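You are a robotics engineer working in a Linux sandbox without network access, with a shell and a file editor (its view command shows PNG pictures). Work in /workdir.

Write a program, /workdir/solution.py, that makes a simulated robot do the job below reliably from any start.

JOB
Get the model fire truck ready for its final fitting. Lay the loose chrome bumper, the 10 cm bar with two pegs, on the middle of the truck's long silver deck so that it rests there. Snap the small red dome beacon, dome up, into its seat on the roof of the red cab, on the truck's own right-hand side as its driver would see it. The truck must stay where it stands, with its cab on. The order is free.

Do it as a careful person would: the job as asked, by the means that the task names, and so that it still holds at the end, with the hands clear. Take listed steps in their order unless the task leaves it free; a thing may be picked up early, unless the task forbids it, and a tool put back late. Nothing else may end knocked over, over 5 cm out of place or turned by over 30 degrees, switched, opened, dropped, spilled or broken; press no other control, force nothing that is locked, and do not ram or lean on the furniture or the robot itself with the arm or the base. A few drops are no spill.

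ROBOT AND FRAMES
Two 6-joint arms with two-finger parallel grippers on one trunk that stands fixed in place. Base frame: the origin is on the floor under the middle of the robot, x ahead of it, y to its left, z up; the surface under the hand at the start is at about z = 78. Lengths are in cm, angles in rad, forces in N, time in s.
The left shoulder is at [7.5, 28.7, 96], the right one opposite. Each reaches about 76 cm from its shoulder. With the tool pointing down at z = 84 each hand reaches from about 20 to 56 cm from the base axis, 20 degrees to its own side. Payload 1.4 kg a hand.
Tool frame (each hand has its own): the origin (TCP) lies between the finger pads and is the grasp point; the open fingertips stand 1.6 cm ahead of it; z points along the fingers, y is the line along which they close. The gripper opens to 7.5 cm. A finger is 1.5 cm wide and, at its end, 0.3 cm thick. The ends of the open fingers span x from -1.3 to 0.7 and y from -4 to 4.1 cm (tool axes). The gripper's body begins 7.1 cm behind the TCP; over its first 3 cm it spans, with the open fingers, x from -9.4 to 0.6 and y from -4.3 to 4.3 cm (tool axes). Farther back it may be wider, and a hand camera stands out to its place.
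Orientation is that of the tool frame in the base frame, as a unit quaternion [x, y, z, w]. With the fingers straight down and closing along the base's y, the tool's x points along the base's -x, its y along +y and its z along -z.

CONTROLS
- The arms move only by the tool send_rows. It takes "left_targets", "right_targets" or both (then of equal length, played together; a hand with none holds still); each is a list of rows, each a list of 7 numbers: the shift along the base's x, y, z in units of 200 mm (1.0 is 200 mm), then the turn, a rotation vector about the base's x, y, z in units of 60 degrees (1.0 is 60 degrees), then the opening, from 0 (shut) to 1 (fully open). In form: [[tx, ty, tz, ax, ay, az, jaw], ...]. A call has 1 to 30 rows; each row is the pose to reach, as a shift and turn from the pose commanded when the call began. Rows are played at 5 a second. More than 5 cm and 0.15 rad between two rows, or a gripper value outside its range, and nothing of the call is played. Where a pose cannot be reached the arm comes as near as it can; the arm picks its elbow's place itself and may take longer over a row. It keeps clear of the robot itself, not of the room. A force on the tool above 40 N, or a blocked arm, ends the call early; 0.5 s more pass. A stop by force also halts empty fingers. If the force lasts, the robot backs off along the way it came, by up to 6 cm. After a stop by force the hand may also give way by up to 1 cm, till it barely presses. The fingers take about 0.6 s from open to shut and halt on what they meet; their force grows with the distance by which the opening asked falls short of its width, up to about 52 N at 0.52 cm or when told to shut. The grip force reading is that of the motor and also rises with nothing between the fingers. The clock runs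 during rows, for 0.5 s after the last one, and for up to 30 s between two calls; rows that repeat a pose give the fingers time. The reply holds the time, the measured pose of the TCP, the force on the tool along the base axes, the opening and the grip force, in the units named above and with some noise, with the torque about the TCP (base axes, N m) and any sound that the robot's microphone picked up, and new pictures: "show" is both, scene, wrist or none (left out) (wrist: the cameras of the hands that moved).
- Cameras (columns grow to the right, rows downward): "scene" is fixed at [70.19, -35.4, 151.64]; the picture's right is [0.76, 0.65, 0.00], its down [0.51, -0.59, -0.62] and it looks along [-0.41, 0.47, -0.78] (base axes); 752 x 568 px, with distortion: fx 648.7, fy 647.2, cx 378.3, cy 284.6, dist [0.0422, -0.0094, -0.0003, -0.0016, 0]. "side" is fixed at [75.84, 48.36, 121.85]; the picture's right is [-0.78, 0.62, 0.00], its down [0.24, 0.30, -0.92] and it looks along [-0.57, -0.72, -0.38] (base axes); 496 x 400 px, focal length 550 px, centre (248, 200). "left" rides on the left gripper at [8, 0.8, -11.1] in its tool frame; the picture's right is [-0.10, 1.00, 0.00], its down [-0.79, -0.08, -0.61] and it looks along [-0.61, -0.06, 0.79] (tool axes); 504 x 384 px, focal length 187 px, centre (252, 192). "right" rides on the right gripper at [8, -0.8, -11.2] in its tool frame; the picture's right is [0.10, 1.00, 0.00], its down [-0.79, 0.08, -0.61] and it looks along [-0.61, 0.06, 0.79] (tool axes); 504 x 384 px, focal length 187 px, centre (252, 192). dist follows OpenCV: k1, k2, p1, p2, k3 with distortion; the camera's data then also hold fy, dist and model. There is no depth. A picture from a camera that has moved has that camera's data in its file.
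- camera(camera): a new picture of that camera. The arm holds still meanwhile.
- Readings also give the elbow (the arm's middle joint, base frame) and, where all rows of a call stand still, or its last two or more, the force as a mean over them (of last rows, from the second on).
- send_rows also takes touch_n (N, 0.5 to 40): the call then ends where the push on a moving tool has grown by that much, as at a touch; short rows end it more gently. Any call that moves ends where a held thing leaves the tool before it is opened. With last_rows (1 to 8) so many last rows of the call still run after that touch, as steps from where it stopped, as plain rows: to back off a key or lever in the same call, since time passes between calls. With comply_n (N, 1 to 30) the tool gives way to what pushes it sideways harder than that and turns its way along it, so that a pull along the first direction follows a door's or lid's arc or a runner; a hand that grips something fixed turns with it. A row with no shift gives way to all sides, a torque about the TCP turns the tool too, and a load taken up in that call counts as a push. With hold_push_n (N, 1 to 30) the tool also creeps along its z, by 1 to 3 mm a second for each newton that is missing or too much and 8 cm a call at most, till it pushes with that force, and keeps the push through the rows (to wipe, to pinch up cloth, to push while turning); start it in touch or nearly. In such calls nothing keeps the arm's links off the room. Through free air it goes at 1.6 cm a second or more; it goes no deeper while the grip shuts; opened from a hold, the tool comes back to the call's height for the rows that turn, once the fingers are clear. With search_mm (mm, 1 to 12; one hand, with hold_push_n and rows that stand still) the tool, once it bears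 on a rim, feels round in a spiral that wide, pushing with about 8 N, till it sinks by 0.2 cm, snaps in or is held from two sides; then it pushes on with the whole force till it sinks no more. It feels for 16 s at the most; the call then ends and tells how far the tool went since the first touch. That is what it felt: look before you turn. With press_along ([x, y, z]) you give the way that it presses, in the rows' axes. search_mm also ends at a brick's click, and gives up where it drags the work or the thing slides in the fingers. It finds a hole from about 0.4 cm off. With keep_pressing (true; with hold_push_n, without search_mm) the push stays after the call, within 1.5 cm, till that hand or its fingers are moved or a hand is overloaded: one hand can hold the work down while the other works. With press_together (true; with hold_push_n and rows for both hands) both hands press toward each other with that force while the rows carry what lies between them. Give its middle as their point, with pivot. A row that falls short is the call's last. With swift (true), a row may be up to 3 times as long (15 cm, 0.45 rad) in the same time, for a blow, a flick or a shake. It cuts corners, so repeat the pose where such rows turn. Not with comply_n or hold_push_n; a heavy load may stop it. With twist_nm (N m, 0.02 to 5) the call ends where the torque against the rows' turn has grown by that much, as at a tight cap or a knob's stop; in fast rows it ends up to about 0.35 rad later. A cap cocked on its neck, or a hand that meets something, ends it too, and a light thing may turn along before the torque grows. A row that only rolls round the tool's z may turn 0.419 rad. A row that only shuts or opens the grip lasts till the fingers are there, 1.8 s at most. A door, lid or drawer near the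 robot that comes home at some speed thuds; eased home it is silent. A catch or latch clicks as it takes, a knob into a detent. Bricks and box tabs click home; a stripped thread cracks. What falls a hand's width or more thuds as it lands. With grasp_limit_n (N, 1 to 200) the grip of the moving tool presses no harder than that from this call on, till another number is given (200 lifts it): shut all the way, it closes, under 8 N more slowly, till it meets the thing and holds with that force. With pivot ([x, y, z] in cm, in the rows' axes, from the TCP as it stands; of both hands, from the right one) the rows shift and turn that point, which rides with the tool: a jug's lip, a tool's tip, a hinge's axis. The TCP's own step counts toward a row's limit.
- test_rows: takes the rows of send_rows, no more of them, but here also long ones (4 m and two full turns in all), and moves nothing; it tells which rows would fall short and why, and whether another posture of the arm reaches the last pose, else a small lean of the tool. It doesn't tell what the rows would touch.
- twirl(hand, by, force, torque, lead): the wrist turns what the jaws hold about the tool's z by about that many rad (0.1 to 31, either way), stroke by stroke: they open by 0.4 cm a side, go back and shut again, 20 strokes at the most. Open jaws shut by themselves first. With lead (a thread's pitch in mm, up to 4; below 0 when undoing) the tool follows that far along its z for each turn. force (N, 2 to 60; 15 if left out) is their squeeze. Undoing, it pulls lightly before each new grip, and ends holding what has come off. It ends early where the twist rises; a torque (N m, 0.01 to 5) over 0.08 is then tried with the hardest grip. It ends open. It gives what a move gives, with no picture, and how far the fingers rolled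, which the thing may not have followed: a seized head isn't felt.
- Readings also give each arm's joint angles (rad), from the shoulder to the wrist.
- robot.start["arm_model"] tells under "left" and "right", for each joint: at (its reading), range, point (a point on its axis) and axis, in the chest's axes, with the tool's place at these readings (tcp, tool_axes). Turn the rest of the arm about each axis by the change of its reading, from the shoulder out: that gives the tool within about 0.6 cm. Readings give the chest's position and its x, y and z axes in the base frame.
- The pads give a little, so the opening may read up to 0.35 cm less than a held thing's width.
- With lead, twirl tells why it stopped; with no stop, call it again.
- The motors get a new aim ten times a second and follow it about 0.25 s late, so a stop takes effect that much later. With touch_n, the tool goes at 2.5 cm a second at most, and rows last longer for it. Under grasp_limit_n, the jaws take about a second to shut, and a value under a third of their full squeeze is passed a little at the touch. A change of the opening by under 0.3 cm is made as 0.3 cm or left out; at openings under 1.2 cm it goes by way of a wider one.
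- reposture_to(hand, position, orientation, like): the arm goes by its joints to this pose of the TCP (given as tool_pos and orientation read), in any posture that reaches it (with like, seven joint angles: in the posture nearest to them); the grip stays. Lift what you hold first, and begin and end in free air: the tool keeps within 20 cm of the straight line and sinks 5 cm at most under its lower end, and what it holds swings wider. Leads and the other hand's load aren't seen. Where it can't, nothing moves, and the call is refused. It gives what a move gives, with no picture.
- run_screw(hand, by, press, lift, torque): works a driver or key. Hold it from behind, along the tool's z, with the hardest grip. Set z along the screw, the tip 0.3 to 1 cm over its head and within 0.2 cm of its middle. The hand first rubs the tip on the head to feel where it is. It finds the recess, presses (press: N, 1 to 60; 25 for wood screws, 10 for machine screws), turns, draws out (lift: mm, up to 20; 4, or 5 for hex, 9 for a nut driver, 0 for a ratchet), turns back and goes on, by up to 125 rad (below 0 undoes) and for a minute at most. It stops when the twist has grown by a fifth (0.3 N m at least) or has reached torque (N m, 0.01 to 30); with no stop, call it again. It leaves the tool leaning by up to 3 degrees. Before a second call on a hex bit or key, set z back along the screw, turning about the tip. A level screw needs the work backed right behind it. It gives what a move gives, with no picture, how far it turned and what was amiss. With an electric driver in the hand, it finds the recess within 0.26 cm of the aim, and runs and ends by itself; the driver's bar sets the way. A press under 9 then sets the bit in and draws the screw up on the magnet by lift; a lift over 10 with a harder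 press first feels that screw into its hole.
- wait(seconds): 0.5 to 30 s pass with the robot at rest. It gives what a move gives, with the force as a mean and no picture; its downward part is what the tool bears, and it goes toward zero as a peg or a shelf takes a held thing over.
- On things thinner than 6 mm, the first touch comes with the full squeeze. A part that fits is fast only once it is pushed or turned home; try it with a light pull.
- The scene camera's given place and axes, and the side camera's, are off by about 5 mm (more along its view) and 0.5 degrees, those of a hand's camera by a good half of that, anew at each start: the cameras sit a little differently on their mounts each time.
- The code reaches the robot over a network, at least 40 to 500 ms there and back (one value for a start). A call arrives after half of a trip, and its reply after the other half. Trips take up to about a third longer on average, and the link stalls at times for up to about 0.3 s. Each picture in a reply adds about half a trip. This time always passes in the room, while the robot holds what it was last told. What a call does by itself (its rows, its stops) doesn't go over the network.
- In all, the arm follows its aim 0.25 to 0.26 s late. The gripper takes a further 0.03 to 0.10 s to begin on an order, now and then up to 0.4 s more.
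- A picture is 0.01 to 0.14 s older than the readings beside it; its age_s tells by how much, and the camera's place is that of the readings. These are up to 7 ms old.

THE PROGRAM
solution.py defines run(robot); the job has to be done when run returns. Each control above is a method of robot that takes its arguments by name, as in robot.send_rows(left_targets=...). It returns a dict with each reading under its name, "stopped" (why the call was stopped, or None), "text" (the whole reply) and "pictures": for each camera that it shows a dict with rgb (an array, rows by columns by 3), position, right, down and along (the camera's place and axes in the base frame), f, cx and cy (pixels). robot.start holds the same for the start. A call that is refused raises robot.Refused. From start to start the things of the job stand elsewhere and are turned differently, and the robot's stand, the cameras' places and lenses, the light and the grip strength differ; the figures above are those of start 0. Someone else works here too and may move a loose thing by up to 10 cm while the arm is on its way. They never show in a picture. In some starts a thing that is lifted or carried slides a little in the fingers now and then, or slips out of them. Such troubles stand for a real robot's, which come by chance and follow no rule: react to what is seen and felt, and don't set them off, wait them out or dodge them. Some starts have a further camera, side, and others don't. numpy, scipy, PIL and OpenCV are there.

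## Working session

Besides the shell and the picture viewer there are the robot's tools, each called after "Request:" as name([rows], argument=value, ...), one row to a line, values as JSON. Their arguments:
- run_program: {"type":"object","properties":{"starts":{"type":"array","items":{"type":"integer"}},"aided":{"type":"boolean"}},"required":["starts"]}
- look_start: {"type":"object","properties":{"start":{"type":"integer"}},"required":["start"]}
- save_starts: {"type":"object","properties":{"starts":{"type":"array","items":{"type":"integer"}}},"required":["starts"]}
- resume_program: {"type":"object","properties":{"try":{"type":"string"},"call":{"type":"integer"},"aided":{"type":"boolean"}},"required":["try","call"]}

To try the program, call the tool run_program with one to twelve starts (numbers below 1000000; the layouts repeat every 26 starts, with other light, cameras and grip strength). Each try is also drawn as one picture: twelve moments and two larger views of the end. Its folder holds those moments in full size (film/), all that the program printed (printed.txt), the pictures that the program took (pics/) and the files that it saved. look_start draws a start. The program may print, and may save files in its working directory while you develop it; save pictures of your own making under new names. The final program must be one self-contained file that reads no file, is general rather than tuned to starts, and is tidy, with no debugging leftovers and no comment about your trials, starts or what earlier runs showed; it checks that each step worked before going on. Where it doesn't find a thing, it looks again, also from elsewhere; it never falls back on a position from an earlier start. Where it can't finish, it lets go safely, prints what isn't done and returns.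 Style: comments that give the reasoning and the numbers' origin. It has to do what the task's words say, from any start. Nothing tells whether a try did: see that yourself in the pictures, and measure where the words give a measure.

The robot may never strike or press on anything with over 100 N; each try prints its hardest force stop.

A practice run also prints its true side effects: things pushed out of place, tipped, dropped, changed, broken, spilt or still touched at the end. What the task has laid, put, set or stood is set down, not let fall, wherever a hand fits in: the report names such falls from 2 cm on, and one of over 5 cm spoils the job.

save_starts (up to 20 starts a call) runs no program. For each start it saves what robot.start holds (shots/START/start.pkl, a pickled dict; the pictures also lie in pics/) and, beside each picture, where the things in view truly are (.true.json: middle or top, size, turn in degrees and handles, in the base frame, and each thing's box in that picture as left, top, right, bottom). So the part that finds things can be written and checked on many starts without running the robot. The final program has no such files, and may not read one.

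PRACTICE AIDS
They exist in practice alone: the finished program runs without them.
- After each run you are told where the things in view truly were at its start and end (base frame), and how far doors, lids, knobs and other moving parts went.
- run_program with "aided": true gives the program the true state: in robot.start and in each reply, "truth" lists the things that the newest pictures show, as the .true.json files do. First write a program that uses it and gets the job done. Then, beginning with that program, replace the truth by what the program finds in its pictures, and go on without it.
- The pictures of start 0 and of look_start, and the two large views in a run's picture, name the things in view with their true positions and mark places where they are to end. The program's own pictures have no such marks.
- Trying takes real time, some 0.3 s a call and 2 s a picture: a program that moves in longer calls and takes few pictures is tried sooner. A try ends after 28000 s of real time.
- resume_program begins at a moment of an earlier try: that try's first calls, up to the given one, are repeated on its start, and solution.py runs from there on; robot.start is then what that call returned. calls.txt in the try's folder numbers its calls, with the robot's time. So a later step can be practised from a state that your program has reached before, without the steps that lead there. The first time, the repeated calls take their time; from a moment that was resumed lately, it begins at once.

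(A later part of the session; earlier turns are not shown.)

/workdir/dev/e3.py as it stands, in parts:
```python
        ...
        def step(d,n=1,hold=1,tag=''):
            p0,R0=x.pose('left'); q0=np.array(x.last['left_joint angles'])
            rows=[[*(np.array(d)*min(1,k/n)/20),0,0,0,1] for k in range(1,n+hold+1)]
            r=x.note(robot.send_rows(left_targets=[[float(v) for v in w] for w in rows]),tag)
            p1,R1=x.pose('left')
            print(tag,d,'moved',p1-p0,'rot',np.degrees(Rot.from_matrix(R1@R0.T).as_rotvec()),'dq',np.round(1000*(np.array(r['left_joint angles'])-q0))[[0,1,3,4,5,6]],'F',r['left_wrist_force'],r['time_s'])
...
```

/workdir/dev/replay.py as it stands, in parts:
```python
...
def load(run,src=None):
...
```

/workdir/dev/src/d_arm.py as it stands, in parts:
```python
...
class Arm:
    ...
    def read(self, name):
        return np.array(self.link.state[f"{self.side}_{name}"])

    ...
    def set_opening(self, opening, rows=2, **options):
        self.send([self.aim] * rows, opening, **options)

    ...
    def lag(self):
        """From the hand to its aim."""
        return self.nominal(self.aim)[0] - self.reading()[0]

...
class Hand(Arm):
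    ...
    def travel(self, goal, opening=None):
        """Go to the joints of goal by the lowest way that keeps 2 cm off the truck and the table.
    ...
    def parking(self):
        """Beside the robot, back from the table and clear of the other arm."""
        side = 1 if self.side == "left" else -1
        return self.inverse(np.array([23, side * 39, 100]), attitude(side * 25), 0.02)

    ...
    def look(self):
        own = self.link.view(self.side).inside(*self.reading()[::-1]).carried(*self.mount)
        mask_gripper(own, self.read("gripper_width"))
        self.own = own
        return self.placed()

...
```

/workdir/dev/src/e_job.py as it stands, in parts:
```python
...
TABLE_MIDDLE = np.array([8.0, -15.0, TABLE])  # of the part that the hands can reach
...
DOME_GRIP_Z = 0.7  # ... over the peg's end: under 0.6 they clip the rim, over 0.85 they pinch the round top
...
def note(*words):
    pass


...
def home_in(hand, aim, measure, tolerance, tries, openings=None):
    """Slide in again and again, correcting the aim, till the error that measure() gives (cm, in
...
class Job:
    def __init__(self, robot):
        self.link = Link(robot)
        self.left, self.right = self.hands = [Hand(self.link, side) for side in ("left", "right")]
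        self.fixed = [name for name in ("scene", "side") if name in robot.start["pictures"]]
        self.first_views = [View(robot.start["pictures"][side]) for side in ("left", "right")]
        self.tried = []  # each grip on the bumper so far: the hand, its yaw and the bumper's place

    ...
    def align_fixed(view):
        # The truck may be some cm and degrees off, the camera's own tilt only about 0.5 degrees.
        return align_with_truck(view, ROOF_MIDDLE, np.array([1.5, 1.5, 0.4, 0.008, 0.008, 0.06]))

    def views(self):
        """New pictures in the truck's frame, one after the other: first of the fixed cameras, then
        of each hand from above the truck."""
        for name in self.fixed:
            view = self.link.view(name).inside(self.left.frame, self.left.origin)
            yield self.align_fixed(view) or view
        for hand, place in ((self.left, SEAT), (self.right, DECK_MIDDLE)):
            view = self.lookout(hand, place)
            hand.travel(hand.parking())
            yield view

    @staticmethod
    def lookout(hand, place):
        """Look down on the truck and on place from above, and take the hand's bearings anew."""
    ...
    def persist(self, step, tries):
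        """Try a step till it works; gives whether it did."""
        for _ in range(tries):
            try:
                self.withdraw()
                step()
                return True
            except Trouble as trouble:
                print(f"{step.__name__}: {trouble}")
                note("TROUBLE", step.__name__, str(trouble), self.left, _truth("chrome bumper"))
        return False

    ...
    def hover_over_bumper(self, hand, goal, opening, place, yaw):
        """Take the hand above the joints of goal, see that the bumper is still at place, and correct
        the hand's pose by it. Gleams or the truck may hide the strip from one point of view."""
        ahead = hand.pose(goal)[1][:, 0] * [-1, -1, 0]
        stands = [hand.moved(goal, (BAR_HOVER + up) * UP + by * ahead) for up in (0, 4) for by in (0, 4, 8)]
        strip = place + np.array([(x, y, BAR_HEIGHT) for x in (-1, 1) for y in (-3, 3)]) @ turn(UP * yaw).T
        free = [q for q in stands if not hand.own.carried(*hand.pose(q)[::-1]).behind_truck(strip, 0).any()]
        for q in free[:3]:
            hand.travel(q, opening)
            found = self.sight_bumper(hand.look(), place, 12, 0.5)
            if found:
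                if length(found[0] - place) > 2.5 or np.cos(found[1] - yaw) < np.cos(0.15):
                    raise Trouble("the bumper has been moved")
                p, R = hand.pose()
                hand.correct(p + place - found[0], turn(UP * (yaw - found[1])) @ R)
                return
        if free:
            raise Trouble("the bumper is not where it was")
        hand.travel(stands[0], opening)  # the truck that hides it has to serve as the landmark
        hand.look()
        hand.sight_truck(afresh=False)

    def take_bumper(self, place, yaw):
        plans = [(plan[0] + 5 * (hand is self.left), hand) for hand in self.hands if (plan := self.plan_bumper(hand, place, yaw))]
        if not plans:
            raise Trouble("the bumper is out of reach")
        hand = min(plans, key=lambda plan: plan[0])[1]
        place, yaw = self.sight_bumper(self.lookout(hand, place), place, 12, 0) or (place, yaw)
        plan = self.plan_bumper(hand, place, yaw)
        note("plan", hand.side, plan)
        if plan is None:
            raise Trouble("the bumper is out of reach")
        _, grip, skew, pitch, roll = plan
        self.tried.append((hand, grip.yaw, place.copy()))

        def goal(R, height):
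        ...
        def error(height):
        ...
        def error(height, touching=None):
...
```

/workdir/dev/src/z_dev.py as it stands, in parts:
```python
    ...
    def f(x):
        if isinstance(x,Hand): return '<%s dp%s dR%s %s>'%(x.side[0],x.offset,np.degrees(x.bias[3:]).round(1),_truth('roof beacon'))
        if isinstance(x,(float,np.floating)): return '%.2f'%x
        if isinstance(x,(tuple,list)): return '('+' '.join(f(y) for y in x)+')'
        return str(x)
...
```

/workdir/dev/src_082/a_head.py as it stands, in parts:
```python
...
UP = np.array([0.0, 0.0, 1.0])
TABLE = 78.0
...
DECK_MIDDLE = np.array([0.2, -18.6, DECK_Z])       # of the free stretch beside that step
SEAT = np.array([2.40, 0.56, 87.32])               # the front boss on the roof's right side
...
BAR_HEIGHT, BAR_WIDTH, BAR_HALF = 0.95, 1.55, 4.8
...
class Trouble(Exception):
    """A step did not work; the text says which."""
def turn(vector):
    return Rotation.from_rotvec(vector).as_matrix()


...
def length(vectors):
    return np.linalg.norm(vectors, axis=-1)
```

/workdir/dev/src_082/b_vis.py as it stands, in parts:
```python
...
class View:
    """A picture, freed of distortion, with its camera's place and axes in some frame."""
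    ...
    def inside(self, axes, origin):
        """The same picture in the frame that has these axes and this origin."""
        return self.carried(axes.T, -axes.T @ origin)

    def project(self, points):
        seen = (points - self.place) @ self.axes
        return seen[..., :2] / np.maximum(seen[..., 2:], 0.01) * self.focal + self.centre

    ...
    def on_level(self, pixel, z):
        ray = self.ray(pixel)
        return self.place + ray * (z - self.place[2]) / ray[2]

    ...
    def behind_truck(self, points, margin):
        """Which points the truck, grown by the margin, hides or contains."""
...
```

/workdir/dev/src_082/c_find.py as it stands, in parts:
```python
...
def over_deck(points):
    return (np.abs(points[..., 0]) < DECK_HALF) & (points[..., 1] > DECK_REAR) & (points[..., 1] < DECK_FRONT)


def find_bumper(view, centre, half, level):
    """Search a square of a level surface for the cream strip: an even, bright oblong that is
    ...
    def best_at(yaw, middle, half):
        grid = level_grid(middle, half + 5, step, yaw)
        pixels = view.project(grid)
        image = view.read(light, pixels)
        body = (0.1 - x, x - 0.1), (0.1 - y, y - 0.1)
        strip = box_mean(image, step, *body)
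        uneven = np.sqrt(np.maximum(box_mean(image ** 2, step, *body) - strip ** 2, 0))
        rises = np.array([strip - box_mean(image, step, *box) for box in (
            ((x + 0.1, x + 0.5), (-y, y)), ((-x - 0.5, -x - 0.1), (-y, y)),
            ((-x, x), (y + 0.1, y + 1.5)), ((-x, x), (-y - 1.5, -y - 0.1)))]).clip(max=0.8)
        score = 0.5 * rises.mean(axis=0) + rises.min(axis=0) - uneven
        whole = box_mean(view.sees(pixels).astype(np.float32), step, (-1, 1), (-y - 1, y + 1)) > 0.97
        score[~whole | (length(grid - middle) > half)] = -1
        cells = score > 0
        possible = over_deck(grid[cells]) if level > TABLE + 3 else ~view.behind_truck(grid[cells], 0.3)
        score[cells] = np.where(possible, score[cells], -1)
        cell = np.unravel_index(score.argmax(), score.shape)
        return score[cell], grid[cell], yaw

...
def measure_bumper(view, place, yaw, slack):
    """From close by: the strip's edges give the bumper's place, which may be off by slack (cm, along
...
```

```bash
cd /workdir/dev; sed -n 330,640p src/e_job.py; cat src/z_dev.py; cat mk.sh rep2.sh rep.sh
```

```text
        def goal(R, height):
            return over(place + turn(UP * yaw) @ grip.at, R, TIP_MIDDLE, height, grip.straddle)

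        R = attitude(np.degrees(yaw) + grip.yaw + skew, pitch, roll)
        self.hover_over_bumper(hand, hand.reach(goal(R, 0), R), grip.straddle, place, yaw)

        def error(height):
            # Low down, the camera grazes the strip or the fingers hide it; the last place then holds.
            found = measure_bumper(hand.look(), place, yaw, [0.15, 0.15, 0.15])
            note("  track bumper", found)
            if found:
                place[:2] = found[0][:2]
            p, now = hand.pose()
            return goal(now, height) - p

        aim = hand.leant(hand.joints(), UP * turn_between(hand.pose()[1], R)[2], np.zeros(3))
        aim = hand.moved(aim, goal(R, 1.9) - hand.pose()[0])
        aim, _ = home_in(hand, aim, lambda: error(1.9), lambda e: length(e[:2]) < 0.2 and abs(e[2]) < 0.4, 8)
        # The fingers stay lightly on the table, which keeps them at the low bar's height.
        aim = hand.moved(feel(hand, aim, place[2]), -0.3 * UP)
        aim, _ = home_in(hand, aim, lambda: error(0) * [1, 1, 0], lambda e: length(e) < 0.3, 6)
        p, R = hand.pose()
        # Closing lines it up with the pads and centres it between them.
        axes = attitude(grip.yaw, pitch).T
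        bar = R.T @ (place - p) * [1, 0, 1]
        hand.set_opening(0, 3)
        note("closed bumper", hand.read("gripper_width"), bar)
        if hand.holds():
            # The whole of it, pegs included, is to lie in the deck's middle.
            balls = [(*(bar + axes @ ball), 1) for ball in ((0, -4, 1), (0, 0, 1), (0, 4, 1), (1.8, -1, 1), (1.8, 1, 1))]
            hand.load = Load(bar + axes[:, 0] * (PEG_END - BAR_WIDTH / 2) / 2, balls, self.plan_deck(hand, grip, pitch), aim)
            hand.rise(1)
            hand.draw_out()
            hand.look()
            note("lifted bumper", hand.read("gripper_width"))
        if not hand.holds():
            raise Trouble("the bumper is not in the fingers")
        return hand

    def lay_bumper(self):
        hand = next((hand for hand in self.hands if hand.holds()), None)
        if hand is None:
            found = self.seek_bumper()
            if self.is_laid(*found):
                return
            hand = self.take_bumper(*found)
        R = hand.load.axes
        goal = DECK_MIDDLE + [0.3, 0, 1.2] - R @ hand.load.middle  # a little away from the step
        aim = hand.reach(goal, R)
        hand.travel(hand.moved(aim, 1.5 * UP))
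        hand.look()
        note("carried", hand.read("gripper_width"), hand)
        note("over deck", hand.sight_truck(afresh=False) is not None, hand)
        aim, _ = home_in(hand, aim, lambda: goal - hand.pose()[0], lambda e: length(e) < 0.3, 4)
        # The fingertips stood on the table with it, so they meet the deck together.
        hand.press(feel(hand, aim, DECK_Z), 0)
        hand.rise(0.25)  # fingers that open while they bear on the deck would roll the truck
        note("down bumper", hand.read("gripper_width"))
        let_go(hand)
        self.withdraw()
        found = self.seek_bumper()
        note("final", found)
        if not self.is_laid(*found):
            raise Trouble("the bumper doesn't lie in the deck's middle")

    # -------- the beacon

    def seek_beacon(self):
        for view in self.views():
            found = find_beacons(view, TABLE_MIDDLE, 34)
            note("seek beacon", found[:2])
            if found and found[0][0] > 0.13:
                return found[0][1]
        raise Trouble("the beacon is not to be seen")

    @staticmethod
    def dome_grip_x(pitch):
        """A leaning pad reaches lowest at one corner, so the dome is taken nearer to that."""
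        return np.clip(0.15 + pitch / 70, -0.2, 0.55)

    @staticmethod
    def plan_seat(hand, pitch):
        """Best is the view from the front left, with the roof and the deck beside the fingers."""
        for yaw in sorted(range(-120, 121, 10), key=lambda yaw: abs(yaw + 29)):
            R = attitude(yaw, pitch)
            q = hand.solve(over(SEAT, R, 0.2, 0, 1), R, 0.1)
            if q is not None and q[2] > 0.8:
                return R
        return None

    def plan_beacon(self, hand, dome):
        """The most upright way to take the beacon that also reaches the seat: (cost, yaw, pitch). The
        pads must stand plumb, since the dome lines up with them, and the less the hand turns
        afterwards the better."""
        pitches = [pitch for pitch in range(-15, 46, 3) if self.plan_seat(hand, pitch) is not None]
        return cheapest(
            [(abs(pitch - 6) + 3 * max(0, pitch - 30) + abs(yaw + 30) / 8, yaw, pitch) for pitch in pitches for yaw in range(-180, 180, 5)],
            lambda yaw, pitch: standing_cost(hand, dome - DOME_Z * UP, attitude(yaw, pitch), self.dome_grip_x(pitch), DOME_STRADDLE, 1.1))

    def hold_truck(self, hand):
        """The seat lies ahead of the front axle, and the push that snaps the beacon in would about
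        tip the truck. A few newtons on the deck prevent that, and keep it from rolling."""
        self.lookout(hand, HOLD_DOWN)
        yaw = hand.bearing(HOLD_DOWN)
        plan = cheapest([(pitch, pitch) for pitch in range(0, 31, 5)], lambda pitch: standing_cost(
            hand, HOLD_DOWN + 2 * UP, attitude(yaw, pitch), TIP_MIDDLE, 1.5, 1.1))
        if plan is None:
            raise Trouble("the deck is out of reach")
        R = attitude(yaw, plan[1])
        aim = hand.reach(over(HOLD_DOWN, R, TIP_MIDDLE, 1.5, 1.5), R)
        hand.travel(hand.moved(aim, 1.5 * UP), 1.5)
        hand.slide_in(aim)
        feel(hand, aim, DECK_Z)

    def take_beacon(self, hand, dome):
        found = find_beacons(self.lookout(hand, dome), dome, 12)
        if found and found[0][0] > 0.13:
            dome = found[0][1]
        for _ in range(4):  # till it is found where it was expected
            plan = self.plan_beacon(hand, dome)
            note("plan", hand.side, plan, dome)
            if plan is None:
                raise Trouble("the beacon is out of reach")
            R, grip_x = attitude(*plan[1:]), self.dome_grip_x(plan[2])
            hand.travel(hand.moved(hand.reach(over(dome - DOME_Z * UP, R, grip_x, 0, DOME_STRADDLE), R), HOVER * UP), DOME_STRADDLE)
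            found = find_beacons(hand.look(), dome, 12)
            note("hover", found[:2], hand)
            if not found or found[0][0] < 0.2:
                raise Trouble("the beacon is not where it was")
            was, dome = dome, found[0][1]
            if length(dome - was) < 1.5:
                break

        def error(height, touching=None):
            nonlocal dome
            view = hand.look()
            if touching and (fitted := align_with_table(view, touching)):
                heights.append(hand.offset[2] + fitted.place[2] - view.place[2])
                hand.offset[2] = np.median(heights)
            hand.sight_fingers(afresh=False)
            view = hand.placed()
            pixel = measure_dome(view, dome, 1.0)
            if pixel is None:
                raise Trouble("the beacon is not where it was")
            dome = view.on_level(pixel, TABLE + DOME_Z)
            p, now = hand.pose()
            return over(dome - DOME_Z * UP, now, grip_x, height, DOME_WIDTH) - p

        aim = hand.moved(hand.joints(), error(2.0))
        aim, _ = home_in(hand, aim, lambda: error(2.0), lambda e: length(e[:2]) < 0.25 and abs(e[2]) < 0.4, 6)
        aim = hand.moved(feel(hand, aim, TABLE), (DOME_GRIP_Z - TOUCH_GAP) * UP)
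        aim, _ = home_in(hand, aim, lambda: error(DOME_GRIP_Z), lambda e: length(e) < 0.25, 6)
        # The give varies by a millimetre, so the height is counted from a picture taken at a second touch.
        aim = hand.moved(feel(hand, aim, TABLE), (DOME_GRIP_Z - TOUCH_GAP) * UP)
        touching, heights = hand.look().carried(np.eye(3), GIVE * UP), [hand.offset[2]]
        sags = []

        def centred(e):
            # A hand that has come to rest lower than usual springs back up as soon as it closes.
            sags.append(hand.lag()[2])
            return (len(sags) > 4 and sags[-1] < np.median(sags) + 0.03
                    and abs(e @ R[:, 1]) < 0.04 and abs(e[2]) < 0.06 and length(e[:2]) < 0.1)

        for grip_z in DOME_GRIP_Z - np.array([0, 0.05, 0.1]):
            aim, there = home_in(hand, aim, lambda: error(grip_z, touching), centred, 90, (2.6, 1.6))
            if not there:
                raise Trouble("the fingers won't centre on the beacon")
            p, now = hand.pose()
            held = now.T @ (dome - p) * [1, 0, 1]
            note("before close", hand, held, len(sags), len(heights) - 1, np.percentile(heights[1:] or [9], [10, 50, 90]) - heights[0])
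            hand.set_opening(0, 1)
            hand.look()
            note("closed", hand, hand.read("gripper_width"), hand.pose()[0] - p)
            if not hand.holds() or hand.read("gripper_width") > 0.55 or grip_z < DOME_GRIP_Z - 0.07:
                break
            # Narrower than the dome's 0.6: it is pinched by its round top and would squirt out.
            hand.set_opening(1.6, 1)
        if hand.holds():
            hand.load = Load(held, [], self.plan_seat(hand, plan[2]), aim)
            hand.rise(3)
            self.sight_load(hand)
            note("lifted", hand, hand.read("gripper_width"), hand.load.middle)
        if not hand.holds():
            raise Trouble("the beacon is not in the fingers")

    @staticmethod
    def sight_load(hand):
        """See where the dome sits between the pads, taking its height there as known."""
        hand.look()
        pixel = measure_dome(hand.own, hand.load.middle, 0.6)
        if pixel is not None:
            up, ray = hand.load.axes[2], hand.own.ray(pixel)
            hand.load = hand.load._replace(middle=hand.own.place + ray * ((hand.load.middle - hand.own.place) @ up) / (ray @ up))

    def find_hole(self, hand, aim, dome_error):
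        """Tap round the seat, starting from aim. Whenever the peg sinks in, yield the hand's aim and
        the further leans that may set the beacon upright, the likeliest first.

        The hole leaves about 0.5 mm of play and has no lead-in, and sliding the peg only drags the
        loose cab along. Each tap lands a millimetre off by chance, and the camera tells where."""
        search = Search(SEAT - hand.placed().place, lambda lean: hand.leant(aim, lean, hand.load.middle)[2] > 0.5)
        wanted, lean = np.zeros(3), np.zeros(3)
        for count in range(300):
            leaning = hand.leant(aim, lean, hand.load.middle)
            hand.slide_in(leaning, 1.5)
            hand.press(leaning, 4)
            at, level = -dome_error(), hand.reading()[0][2]
            note("tap", count, at, at @ SEAT_SLOPE, np.degrees(lean[:2]).round(), hand, hand.read("gripper_width"))
            if self.link.snapped or search.sunk(at):
                yield leaning, search.rockings(lean)
            # Straight up before anything else: the peg may have caught in the hole's mouth.
            hand.press(leaning, 0)
            for height in (1.3, 1.6, 1.9, 2.2):
                hand.send(hand.between([hand.aim, hand.moved(leaning, height * UP)]))
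                if hand.reading()[0][2] > level + 0.5:
                    break
            # This is a light pull, too. The snap isn't always heard; then the loose cab comes along.
            gain = -dome_error()[2] - at[2]
            note("  pull", height, hand.reading()[0][2] - level, gain)
            if gain < 0.2:
                self.link.snapped = True
                hand.press(leaning, 9)
                yield leaning, [np.zeros(3)]
            miss = (wanted - at) * [1, 1, 0]
            likeliest, lean = search.after_miss(at, lean)
            aim = hand.moved(aim, likeliest - wanted + miss * (0.7 if length(miss) > 0.25 else 0.4))
            wanted = likeliest

    def snap_in(self, hand, aim, leans):
        """With the peg in the hole, push, and rock till the beacon is upright enough to take."""
        peg = hand.load.middle - DOME_Z * hand.load.axes[2]
        for lean in leans:
            leaning = hand.leant(aim, lean, peg)
            if not self.link.snapped:
                hand.press(leaning, 9)
                hand.look()
                note("rock", np.degrees(lean[:2]).round(), hand, self.link.snapped)
            if self.link.snapped:
                # A strained grip can lever it out again unless the push lasts till the fingers are off.
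                hand.set_opening(2.0)
                hand.look()
                note("opened", hand, self.link.snapped)
                if self.link.snapped:
                    hand.load = None
                    hand.press(leaning, 0)
                    return True
                hand.set_opening(0)
        return False

    def seat_beacon(self):
        if self.link.snapped:
            return
        hand = self.left
        dome = None if hand.holds() else self.seek_beacon()
        self.hold_truck(self.right)
        if dome is not None:
            self.take_beacon(hand, dome)
        R, target = hand.load.axes, SEAT + DOME_Z * UP
        hand.travel(hand.moved(hand.reach(target - R @ hand.load.middle, R), 2.5 * UP))
        hand.look()
        note("over seat", hand.sight_truck(afresh=False) is not None, hand, hand.read("gripper_width"), measure_dome(hand.own, hand.load.middle, 0.6), hand.own.project(hand.load.middle))

        def error(height=0.0):
            for _ in range(3):
                hand.look()
                if not hand.holds():
                    raise Trouble("the beacon is not in the fingers")
                if hand.sight_truck(afresh=False) is not None:
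                    p, now = hand.pose()
                    return target + height * UP - (p + now @ hand.load.middle)
            raise Trouble("the roof can't be made out")

        aim, _ = home_in(hand, hand.reach(target + 0.6 * UP - R @ hand.load.middle, R), lambda: error(0.6),
                         lambda e: length(e[:2]) < 0.15 and abs(e[2]) < 0.15, 8)
        if not any(self.snap_in(hand, *sunk) for sunk in self.find_hole(hand, hand.moved(aim, -0.85 * UP), error)):
            raise Trouble("the beacon doesn't snap in")
        hand.rise(3)
        hand.look()
        note("released", hand, self.link.snapped)
        if not self.link.snapped:
            raise Trouble("the beacon came out again")


def run(robot):
    job = Job(robot)
    try:
        job.survey()
    except Trouble as trouble:
        print("Not done: the beacon and the bumper, as", trouble)
        return
    for step, what in ((job.seat_beacon, "the beacon is not in its seat"), (job.lay_bumper, "the bumper is not on the deck")):
        if not job.persist(step, 5):
            print("Not done:", what)
            job.persist(job.put_back, 2)
    job.persist(job.withdraw, 2)


# ---- dev wrapper
import sys, pickle, time
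sys.path.insert(0,'/workdir/dev')
import geo
np.set_printoptions(precision=2,suppress=True,linewidth=200,legacy='1.25')
_LOG=[]; _S={}
_call=Link.call
def _dev_call(self,control,**kw):
    r=_call(self,control,**kw); _S['link']=self
    pics={k:dict(v,rgb=cv2.imencode('.png',v['rgb'])[1]) for k,v in r.get('pictures',{}).items()} if SAVE else {}
    _LOG.append((control,dict({k:v for k,v in self.state.items() if k!='arm_model'},pictures=pics)))
    for t in r.get('truth',None) or []: _S[t['name']]=dict(t,n=len(_LOG))
    for l in r['text'].split('\n'):
        if l.startswith('heard') or (l and not l.startswith(('left','right','chest','time_s','picture','stops so')) and control=='send_rows'): print('   #%d'%len(_LOG),l[:150])
    return r
Link.call=_dev_call
SAVE=True
def _truth(name):
    t,c=_S.get(name),_S.get('truck cab')
    if not t or not c: return ''
    return '%s%s t%d y%d%s'%(name.split()[-1][:2],np.array(t['centre'])-[*c['centre'][:2],0],t['tilt'],t['yaw'],'' if t['n']==len(_LOG) else '(old)')
def note(*w):
    def f(x):
        if isinstance(x,Hand): return '<%s dp%s dR%s %s>'%(x.side[0],x.offset,np.degrees(x.bias[3:]).round(1),_truth('roof beacon'))
        if isinstance(x,(float,np.floating)): return '%.2f'%x
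        if isinstance(x,(tuple,list)): return '('+' '.join(f(y) for y in x)+')'
        return str(x)
    with open('notes.txt','a') as o: print('#%d'%len(_LOG),*map(f,w),_truth('chrome bumper') if 'bumper' in str(w[0]) or w[0] in('final',) else '',file=o)
_run=run
def run(robot):
    t=time.process_time()
    pickle.dump(robot.start,open('start.pkl','wb'))
    try: _run(robot)
    finally:
        pickle.dump(_LOG,open('log.pkl','wb')); note('cpu',time.process_time()-t)
RESUME=None
_run2=run
def run(robot):
    if RESUME:
        import replay
        d='/workdir/runs/'+RESUME[0]
        fake=replay.Fake(pickle.load(open(d+'/start.pkl','rb')),pickle.load(open(d+'/log.pkl','rb'))); real=robot
        class Both:
            start=fake.start; Refused=real.Refused
            def __getattr__(s,name): return getattr(fake if fake.n<RESUME[1] else real,name)
        robot=Both()
    _run2(robot)
#!/bin/sh
cd /workdir/dev/src; cat a_head.py b_vis.py c_find.py d_arm.py e_job.py z_dev.py $1 > /workdir/solution.py
#!/bin/sh
# one compact line per stage
for d in /workdir/runs/$1_*; do f=$d/notes.txt; echo "== $(basename $d) homing $(grep -c home_in $f) taps $(grep -c ' tap ' $f) rocks $(grep -c ' rock ' $f) | $(grep 'plan left' $f | head -1 | sed 's/.*left//; s/ \[.*//') $(grep 'closed <' $f | sed 's/.*\] t/t/; s/ y.*> / w/; s/ \[.*//' | tr '\n' ' ') | $(grep -E 'plan (right|left) \([0-9.]* \(' $f | tail -1 | sed 's/.*plan//') $(grep 'closed bumper' $f | sed 's/.*closed bumper/w/; s/\[.*\] t/t/' | tr '\n' ' ') | $(grep -E 'final' $f | tail -1| sed 's/.* bu/bu/')"; grep -E "TROUBLE" $f | sed 's/<[lr] dp[^R]*dR\[[^]]*\]//; s/  */ /g' | cut -c1-190; done
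#!/bin/sh
# rep.sh RUNNO [pattern]: compact notes
for d in /workdir/runs/$1_*; do echo "== $(basename $d)"; grep -E "${2:-tap|rock|opened|released|touch|closed|final|plan|NOT}" $d/notes.txt | sed 's/<[lr] dp[^R]*dR\[[^]]*\]//; s/  */ /g; s/\[ /[/g; s/ \]/]/g' | cut -c1-150; done
```

```bash
cd /workdir/dev; cp -r src src_090; python3 - <<'E'
import re
p='src/e_job.py'; s=open(p).read()
old=s[s.index("        sags = []\n"):s.index("            if not there:")]
new='''        sags = []

        def centred(e):
            # A hand that has come to rest lower than usual springs back up as soon as it closes.
            return (len(sags) > 4 and sags[-1] < np.median(sags) + 0.03
                    and abs(e @ R[:, 1]) < 0.04 and abs(e[2]) < 0.06 and length(e[:2]) < 0.1)

        def settled_error(height):
            sags.append(hand.lag()[2])
            if not centred(e := error(height, touching)):
                return e
            # The first new orders to the fingers can jolt the arm by a millimetre; later ones don't.
            for opening in (2.0, 1.6, 2.0, 1.6):
                hand.set_opening(opening, 1)
            note("  rehearsed", e, hand)
            return error(height, touching)

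        for grip_z in DOME_GRIP_Z - np.array([0, 0.05, 0.1]):
            aim, there = home_in(hand, aim, lambda: settled_error(grip_z), centred, 90, (2.6, 1.6))
'''
s=s.replace(old,new)

old=s[s.index("    def views(self):"):s.index("    @staticmethod\n    def lookout")]
new='''    def views(self):
        """A new picture of each camera in turn, in the truck's frame; the hands look from above it."""
        for camera in self.cameras:
            if camera in self.hands:
                view = self.lookout(camera, SEAT if camera is self.left else DECK_MIDDLE)
                camera.travel(camera.parking())
            else:
                view = self.link.view(camera).inside(self.left.frame, self.left.origin)
                view = self.align_fixed(view) or view
            yield view

'''
s=s.replace(old,new)
s=s.replace('''        self.first_views = [View''','''        self.cameras = collections.deque(self.fixed + self.hands)
        self.first_views = [View''')
s=s.replace('''                note("TROUBLE", step.__name__''','''                self.cameras.rotate(-1)  # the first one may have misled
                note("TROUBLE", step.__name__''')

old=s[s.index("    @staticmethod\n    def sight_bumper"):s.index("    @staticmethod\n    def is_laid")]
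new='''    @staticmethod
    def sight_bumper(view, areas, doubt=0):
        """The bumper's place and yaw, or None; each area is a place on a surface and a reach round it.
        The camera's height may be off by doubt (cm), which at a grazing angle changes the strip's size."""
        score, place, yaw, level = max(((*find_bumper(view, near, reach, near[2] + z), near[2]) for near, reach in areas
                                        for z in {-doubt, 0, doubt, 2 * doubt}), key=lambda found: found[0])
        found = measure_bumper(view, place, yaw, [0.5, 0.5, 0.05 + doubt / 2]) if score > 0.25 else None
        note("sight bumper", score, place, found)
        return found and (view.on_level(view.project(found[0] + BAR_HEIGHT * UP), level + BAR_HEIGHT) - BAR_HEIGHT * UP, found[1])

    def seek_bumper(self):
        for view in self.views():
            found = self.sight_bumper(view, [(DECK_MIDDLE, 21), (TABLE_MIDDLE, 34)])
            if found:
                return found
        raise Trouble("the bumper is not to be seen")

'''
s=s.replace(old,new)
s=s.replace("self.sight_bumper(hand.look(), place, 12, 0.5)","self.sight_bumper(hand.look(), [(place, 12)], 0.5)")
s=s.replace("self.sight_bumper(self.lookout(hand, place), place, 12, 0)","self.sight_bumper(self.lookout(hand, place), [(place, 12)])")
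open(p,'w').write(s)

p='src/c_find.py'; s=open(p).read()
old="""        possible = over_deck(grid[cells]) if level > TABLE + 3 else ~view.behind_truck(grid[cells], 0.3)
"""
new="""        possible = ~view.behind_truck(grid[cells], 0.3)
        if level > TABLE + 3:  # on the deck, both ends of the strip must be borne
            possible = np.all([over_deck(grid[cells] + end * turn(UP * yaw)[:, 1]) for end in (-y, y)], axis=0)
            possible &= ~view.behind_truck(grid[cells], 0)
"""
assert old in s
s=s.replace(old,new)
open(p,'w').write(s)
E
./mk.sh; ls; cat replay.py; ls ../runs | tail -30
```

```text
__pycache__
_x.py
a.txt
b.txt
b1.py
b10.py
b11.py
b2.py
b3.py
b4.py
b5.py
b6.py
b7.py
b8.py
b9.py
bv_052_start17.pkl
bv_052_start7.pkl
bviews.pkl
c1.py
cams2_005_start0_left.pkl
cams2_015_start5_left.pkl
cams2_030_start5_left.pkl
cams2_032_start9_left.pkl
cams2_032_start9_right.pkl
cams_004_start0.pkl
cams_005_start0.pkl
core.py
core_old.py
cov.py
crop.py
d1.py
e1.py
e10.py
e11.py
e12.py
e13.py
e14.py
e15.py
e16.py
e2.py
e3.py
e4.py
e5.py
e6.py
e7.py
e8.py
e9.py
f1.py
f2.py
ft.pkl
g1.py
geo.py
h1.py
h2.py
h_a.pkl
h_b.pkl
hs.pkl
j1.py
j2.py
j3.py
j4.py
j5.py
j6.py
j7.py
k1.py
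k2.py
k3.py
kin.py
l1.py
l2.py
l3.py
l4.py
l5.py
l5.txt
l6.py
l7.py
lg.py
lg2.py
list.py
look.pkl
m.png
m1.png
m2.png
mk.sh
mont.py
mv.py
mviews
o0.png
o1.png
o1.py
o2.png
o2.py
o3.py
o4.py
o5.py
o6.py
o7.py
o8.py
ortho.pkl
ortho2.pkl
p1.py
poses.py
r1.py
r2.py
r3.py
r4.py
r5.py
r6.py
r7.py
rep.sh
rep2.sh
replay.py
roof.pkl
rs.sh
s1.py
sh.py
sh2.py
src
src_034
src_042
src_052
src_061
src_066
src_069
src_082
src_090
t1.py
t10.py
t11.py
t2.py
t3.py
t4.py
t5.py
t6.py
t7.py
t8.py
t9.py
tb.py
tc.py
td.py
te.py
tf.py
tg.py
th.py
ti.py
tj.py
tk.py
tl.py
tm.py
tn.py
tw.pkl
x1.py
x2.py
x3.py
x4.py
x5.py
x6.py
x7.py
x8.py
x9.py
xlib.py
y1.py
y10.py
y11.py
y12.py
y13.py
y14.py
y15.py
y16.py
y17.py
y18.py
y2.py
y3.py
y3b.py
y4.py
y5.py
y6.py
y7.py
y8.py
y9.py
z1.py
zoom.py
zz.sh
# replay a logged run with its own solution.py; usage: from replay import *; m,robot=load('034_start0')
import pickle,glob,cv2,numpy as np,types,os,sys
sys.path.insert(0,'/workdir/dev')
import geo
class Fake:
    class Refused(Exception): pass
    def __init__(s,start,log): s.start,s.log,s.n=start,log,0
    def __getattr__(s,name):
        def f(**kw):
            c,st=s.log[s.n]; s.n+=1
            assert c==name,(c,name,s.n)
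            r=dict(st); r['pictures']={k:dict(v,rgb=cv2.imdecode(v['rgb'],1)) for k,v in st['pictures'].items()}
            return r
        return f
def load(run,src=None):
    d='/workdir/runs/'+run; log=pickle.load(open(d+'/log.pkl','rb'))
    s=int(run.split('start')[1])
    start=pickle.load(open(d+'/start.pkl','rb')) if os.path.exists(d+'/start.pkl') else geo.start(s)
    m=types.ModuleType('m'); os.makedirs('/tmp/rp',exist_ok=True); os.chdir('/tmp/rp')
    exec(compile(open(src or d+'/solution.py').read(),'sol','exec'),m.__dict__)
    m.SAVE=False
    return m,Fake(start,log)
079_start139
079_start141
080_start139
081_start139
082_start143
082_start144
082_start145
082_start146
082_start147
082_start148
082_start149
082_start150
082_start151
082_start152
083_start150
084_start150
085_start150
086_start150
087_start150
088_start150
089_start139
089_start141
089_start144
089_start145
089_start148
089_start151
090_start105
090_start110
090_start139
090_start148
```

```bash
cd /workdir/dev; cat > u1.py <<'E'
# fixed-camera bumper search offline: score and truth
import sys,glob,pickle,cv2,numpy as np,types
sys.path.insert(0,'/workdir/dev')
from multiprocessing import Pool
def one(d):
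    cv2.setNumThreads(1)
    m=types.ModuleType('m'); exec(compile(''.join(open('/workdir/dev/src/'+f).read() for f in ('a_head.py','b_vis.py','c_find.py','d_arm.py','e_job.py')),'s','exec'),m.__dict__)
    log=pickle.load(open(d+'/log.pkl','rb')); out=[]
    cab=None; tr={}
    for n,(c,st) in enumerate(log):
        for t in st.get('truth') or []: tr[t['name']]=t
        for name,p in st['pictures'].items():
            if name not in('scene','side') or 'truck cab' not in tr: continue
            cab=np.array([*tr['truck cab']['centre'][:2],0])
            v=m.View(dict(p,rgb=cv2.imdecode(p['rgb'],1))).inside(np.eye(3),cab); v=m.Job.align_fixed(v) or v
            a=m.find_bumper(v,m.DECK_MIDDLE,21,m.DECK_Z); b=m.find_bumper(v,m.TABLE_MIDDLE,34,m.TABLE)
            t=np.array(tr['chrome bumper']['centre'])-cab
            ok=lambda f: np.hypot(*(f[1]-t)[:2])<2.5 and abs(f[1][2]-t[2])<3
            r=m.Job.sight_bumper(v,[(m.DECK_MIDDLE,21),(m.TABLE_MIDDLE,34)])
            out.append('%s %d %s truth %s deck %.2f %s table %.2f %s -> %s'%(d[-12:],n,name,'deck' if t[2]>83 else 'table',a[0],'T' if ok(a) else 'F',b[0],'T' if ok(b) else 'F','none' if not r else 'ok' if ok((0,r[0])) else 'WRONG'))
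    return out
if __name__=='__main__':
    ds=sorted(sum((glob.glob('/workdir/runs/%s_*'%r) for r in sys.argv[1:]),[]))
    with Pool(2) as P:
        for o in P.imap(one,ds): print('\n'.join(o),flush=True)
E
timeout 560 python3 u1.py 082 077 > u1.txt; cat u1.txt | awk '{print}' | cut -c1-100
```

```text
077_start131 2 side truth table deck 0.31 F table 0.30 F -> none
077_start131 3 scene truth table deck 0.30 F table 0.77 T -> ok
077_start131 173 scene truth table deck 0.28 F table 0.76 T -> ok
077_start131 180 scene truth table deck 0.27 F table 0.77 T -> ok
077_start131 205 scene truth deck deck 0.27 F table 0.21 F -> none
077_start131 206 side truth deck deck 0.44 T table 0.28 F -> ok
077_start132 2 side truth table deck 0.19 F table 0.67 T -> ok
077_start132 3 scene truth table deck 0.27 F table 0.80 T -> ok
077_start132 72 scene truth table deck 0.24 F table 0.80 T -> ok
077_start132 97 scene truth deck deck 0.51 T table 0.20 F -> ok
077_start137 2 side truth table deck 0.09 F table 0.70 T -> ok
077_start137 3 scene truth table deck 0.23 F table 0.68 T -> ok
077_start137 90 scene truth table deck 0.22 F table 0.68 T -> ok
077_start137 114 scene truth deck deck 0.61 T table 0.23 F -> ok
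077_start138 2 side truth table deck 0.19 F table 0.55 T -> ok
077_start138 3 scene truth table deck 0.28 F table 0.66 T -> ok
077_start138 4 scene truth table deck 0.28 F table 0.67 T -> ok
077_start138 102 scene truth table deck 0.27 F table 0.68 T -> ok
077_start138 109 scene truth table deck 0.27 F table 0.81 T -> ok
077_start138 133 scene truth deck deck 0.62 T table 0.23 F -> ok
077_start139 2 side truth table deck 0.24 F table 0.48 T -> ok
077_start139 3 scene truth table deck 0.20 F table 0.77 T -> ok
077_start139 57 scene truth table deck 0.20 F table 0.76 T -> ok
077_start139 165 scene truth table deck 0.22 F table 0.76 T -> ok
077_start139 179 scene truth table deck 0.22 F table 0.77 T -> ok
077_start139 193 scene truth table deck 0.22 F table 0.77 T -> ok
077_start139 207 scene truth table deck 0.21 F table 0.77 T -> ok
077_start139 235 scene truth deck deck 0.43 T table 0.39 F -> ok
077_start140 2 side truth table deck 0.17 F table 0.77 T -> ok
077_start140 3 scene truth table deck 0.36 F table 0.77 T -> ok
077_start140 4 scene truth table deck 0.36 F table 0.77 T -> ok
077_start140 128 scene truth table deck 0.34 F table 0.84 T -> ok
077_start140 159 scene truth deck deck 0.51 T table 0.22 F -> ok
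077_start141 2 side truth table deck 0.16 F table 0.42 T -> ok
077_start141 3 scene truth table deck 0.02 F table 0.59 T -> ok
077_start141 4 scene truth table deck 0.02 F table 0.52 T -> ok
077_start141 86 scene truth table deck 0.02 F table 0.55 T -> ok
077_start141 112 scene truth deck deck 0.20 T table 0.23 F -> none
077_start141 113 side truth deck deck 0.40 T table 0.22 F -> ok
077_start141 114 scene truth deck deck 0.20 T table 0.23 F -> none
077_start141 115 side truth deck deck 0.40 T table 0.21 F -> ok
077_start141 140 scene truth deck deck 0.20 T table 0.23 F -> none
077_start141 141 side truth deck deck 0.42 T table 0.23 F -> ok
077_start141 142 scene truth deck deck 0.20 T table 0.23 F -> none
077_start141 143 side truth deck deck 0.43 T table 0.22 F -> ok
077_start141 167 scene truth deck deck 0.23 T table 0.22 F -> none
077_start141 168 side truth deck deck 0.39 T table 0.21 F -> ok
077_start142 2 side truth table deck 0.16 F table 0.68 T -> ok
077_start142 3 scene truth table deck 0.27 F table 0.63 T -> ok
077_start142 4 scene truth table deck 0.27 F table 0.63 T -> ok
077_start142 5 side truth table deck 0.16 F table 0.68 T -> ok
077_start142 115 scene truth table deck 0.28 F table 0.61 T -> ok
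077_start142 141 scene truth deck deck 0.63 T table 0.32 F -> ok
082_start143 2 side truth table deck 0.22 F table 0.52 T -> ok
082_start143 3 scene truth table deck 0.24 F table 0.42 T -> ok
082_start143 113 scene truth table deck 0.26 F table 0.43 T -> ok
082_start143 140 scene truth deck deck 0.30 T table 0.21 F -> ok
082_start144 2 side truth table deck 0.18 F table 0.53 T -> ok
082_start144 3 scene truth table deck 0.20 F table 0.84 T -> ok
082_start144 65 scene truth table deck 0.19 F table 0.81 T -> ok
082_start144 95 scene truth deck deck 0.34 T table 0.18 F -> ok
082_start145 2 side truth table deck 0.19 F table 0.46 T -> ok
082_start145 3 scene truth table deck 0.39 F table 0.68 T -> ok
082_start145 4 scene truth table deck 0.39 F table 0.70 T -> ok
082_start145 396 scene truth table deck 0.36 F table 0.71 T -> ok
082_start145 425 scene truth deck deck 0.47 T table 0.19 F -> ok
082_start146 2 side truth table deck 0.04 F table 0.59 T -> ok
082_start146 3 scene truth table deck 0.16 F table 0.74 T -> ok
082_start146 111 scene truth table deck 0.15 F table 0.78 T -> ok
082_start146 112 scene truth table deck 0.23 F table 0.78 T -> ok
082_start146 113 scene truth table deck 0.23 F table 0.79 T -> ok
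082_start146 114 scene truth table deck 0.24 F table 0.79 T -> ok
082_start146 115 scene truth table deck 0.24 F table 0.79 T -> ok
082_start147 2 side truth table deck 0.27 F table 0.65 T -> ok
082_start147 3 scene truth table deck 0.20 F table 0.81 T -> ok
082_start147 4 scene truth table deck 0.21 F table 0.81 T -> ok
082_start147 100 scene truth table deck 0.21 F table 0.82 T -> ok
082_start147 126 scene truth deck deck 0.41 T table 0.22 F -> ok
082_start148 2 side truth table deck 0.26 F table 0.82 T -> ok
082_start148 3 scene truth table deck 0.25 F table 0.72 T -> ok
082_start148 113 scene truth table deck 0.26 F table 0.68 T -> ok
082_start148 142 scene truth deck deck 0.31 T table 0.20 F -> ok
082_start149 2 side truth table deck 0.25 F table 0.64 T -> ok
082_start149 3 scene truth table deck 0.29 F table 0.72 T -> ok
082_start149 55 scene truth table deck 0.29 F table 0.79 T -> ok
082_start149 63 scene truth table deck 0.29 F table 0.69 T -> ok
082_start149 89 scene truth deck deck 0.64 T table 0.24 F -> ok
082_start150 2 side truth table deck 0.17 F table 0.50 T -> ok
082_start150 3 scene truth table deck 0.18 F table 0.86 T -> ok
082_start150 4 scene truth table deck 0.18 F table 0.86 T -> ok
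082_start150 70 scene truth table deck 0.15 F table 0.83 T -> ok
082_start150 71 side truth table deck 0.16 F table 0.51 T -> ok
082_start150 78 scene truth table deck 0.17 F table 0.83 T -> ok
082_start150 79 side truth table deck 0.16 F table 0.51 T -> ok
082_start150 86 scene truth table deck 0.15 F table 0.83 T -> ok
082_start150 87 side truth table deck 0.16 F table 0.51 T -> ok
082_start150 94 scene truth table deck 0.17 F table 0.83 T -> ok
082_start150 95 side truth table deck 0.16 F table 0.51 T -> ok
082_start150 102 scene truth table deck 0.16 F table 0.83 T -> ok
082_start150 128 scene truth deck deck 0.49 T table 0.26 F -> ok
082_start151 2 side truth table deck 0.18 F table 0.52 T -> ok
082_start151 3 scene truth table deck 0.32 F table 0.79 T -> ok
082_start151 4 scene truth table deck 0.32 F table 0.79 T -> ok
082_start151 85 scene truth table deck 0.33 F table 0.81 T -> ok
082_start151 113 scene truth deck deck 0.53 T table 0.27 F -> ok
082_start152 2 side truth table deck 0.19 F table 0.54 T -> ok
082_start152 3 scene truth table deck 0.22 F table 0.69 T -> ok
082_start152 4 scene truth table deck 0.22 F table 0.69 T -> ok
082_start152 428 scene truth table deck 0.23 F table 0.64 T -> ok
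082_start152 459 scene truth deck deck 0.36 T table 0.18 F -> ok
```

```bash
cd /workdir/dev; grep -E "TROUBLE|final|sight bumper|plan" ../runs/077_start141/notes.txt | cut -c1-220 | tail -24; ./mk.sh
```

```text
#114 sight bumper 0.40 [ -0.39 -17.6   83.8 ] ([ -0.3  -17.79  83.79] 3.09) bu[  0.6 -18.1  85. ] t0 y0
#114 final ([ -0.28 -17.83  83.8 ] 3.09) bu[  0.6 -18.1  85. ] t0 y0
#114 TROUBLE lay_bumper the bumper doesn't lie in the deck's middle <l dp[-0.48 -0.53 -0.02] dR[ 0.6  2.  -3.3] be[ 2.6  0.4 87.7] t0 y-70> bu[  0.6 -18.1  85. ] t0 y0 
#115 sight bumper 0.20 [ -0.2  -18.21  83.8 ] None bu[  0.6 -18.1  85. ] t0 y0
#115 sight bumper 0.23 [-10.81  12.    78.  ] None bu[  0.6 -18.1  85. ] t0 y0
#116 sight bumper 0.39 [ -0.4 -17.6  83.8] ([ -0.3  -17.8   83.79] 3.09) bu[  0.6 -18.1  85. ] t0 y0
#118 sight bumper 0.51 [ -0.68 -21.63  83.8 ] ([ -0.77 -21.72  83.8 ] -0.00) bu[  0.3 -21.7  85. ] t0 y0
#118 plan right (32.00 (0 (2.00 0 0) 3.90 8) 0 0 0) 
#120 sight bumper 0.52 [ -0.37 -21.72  83.3 ] ([ -0.61 -21.79  83.78] -0.01) bu[  0.3 -21.7  85. ] t0 y0
#141 sight bumper 0.20 [ -0.2 -18.6  83.8] None bu[  0.6 -18.5  85. ] t0 y0
#141 sight bumper 0.23 [-10.81  11.6   78.  ] None bu[  0.6 -18.5  85. ] t0 y0
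#142 sight bumper 0.42 [ -0.4 -18.6  83.8] ([ -0.3  -18.67  83.8 ] 3.15) bu[  0.6 -18.5  85. ] t0 y0
#142 final ([ -0.29 -18.68  83.8 ] 3.15) bu[  0.6 -18.5  85. ] t0 y0
#142 TROUBLE lay_bumper the bumper doesn't lie in the deck's middle <l dp[-0.48 -0.53 -0.02] dR[ 0.6  2.  -3.3] be[ 2.6  0.5 87.7] t0 y-70> bu[  0.6 -18.5  85. ] t0 y0 
#143 sight bumper 0.20 [ -0.2 -18.6  83.8] None bu[  0.6 -18.5  85. ] t0 y0
#143 sight bumper 0.23 [-10.81  11.6   78.  ] None bu[  0.6 -18.5  85. ] t0 y0
#144 sight bumper 0.43 [ -0.4 -18.6  83.8] ([ -0.31 -18.68  83.8 ] 3.16) bu[  0.6 -18.5  85. ] t0 y0
#146 sight bumper 0.58 [ -0.5 -18.5  83.8] ([ -0.48 -18.55  83.79] -0.00) bu[  0.6 -18.5  85. ] t0 y0
#146 plan right (32.00 (0 (2.00 0 0) 3.90 8) 0 0 0) 
#148 sight bumper 0.51 [ -0.29 -18.55  83.3 ] ([ -0.44 -18.57  83.87] -0.00) bu[  0.6 -18.5  85. ] t0 y0
#168 sight bumper 0.23 [ -0.4 -18.6  83.8] None bu[  0.5 -18.4  85. ] t0 y0
#168 sight bumper 0.22 [ 35.2 -13.2  78. ] None bu[  0.5 -18.4  85. ] t0 y0
#169 sight bumper 0.40 [ -0.4 -18.6  83.8] ([ -0.38 -18.67  83.8 ] -0.01) bu[  0.5 -18.4  85. ] t0 y0
#169 final ([ -0.38 -18.67  83.8 ] -0.01) bu[  0.5 -18.4  85. ] t0 y0
```

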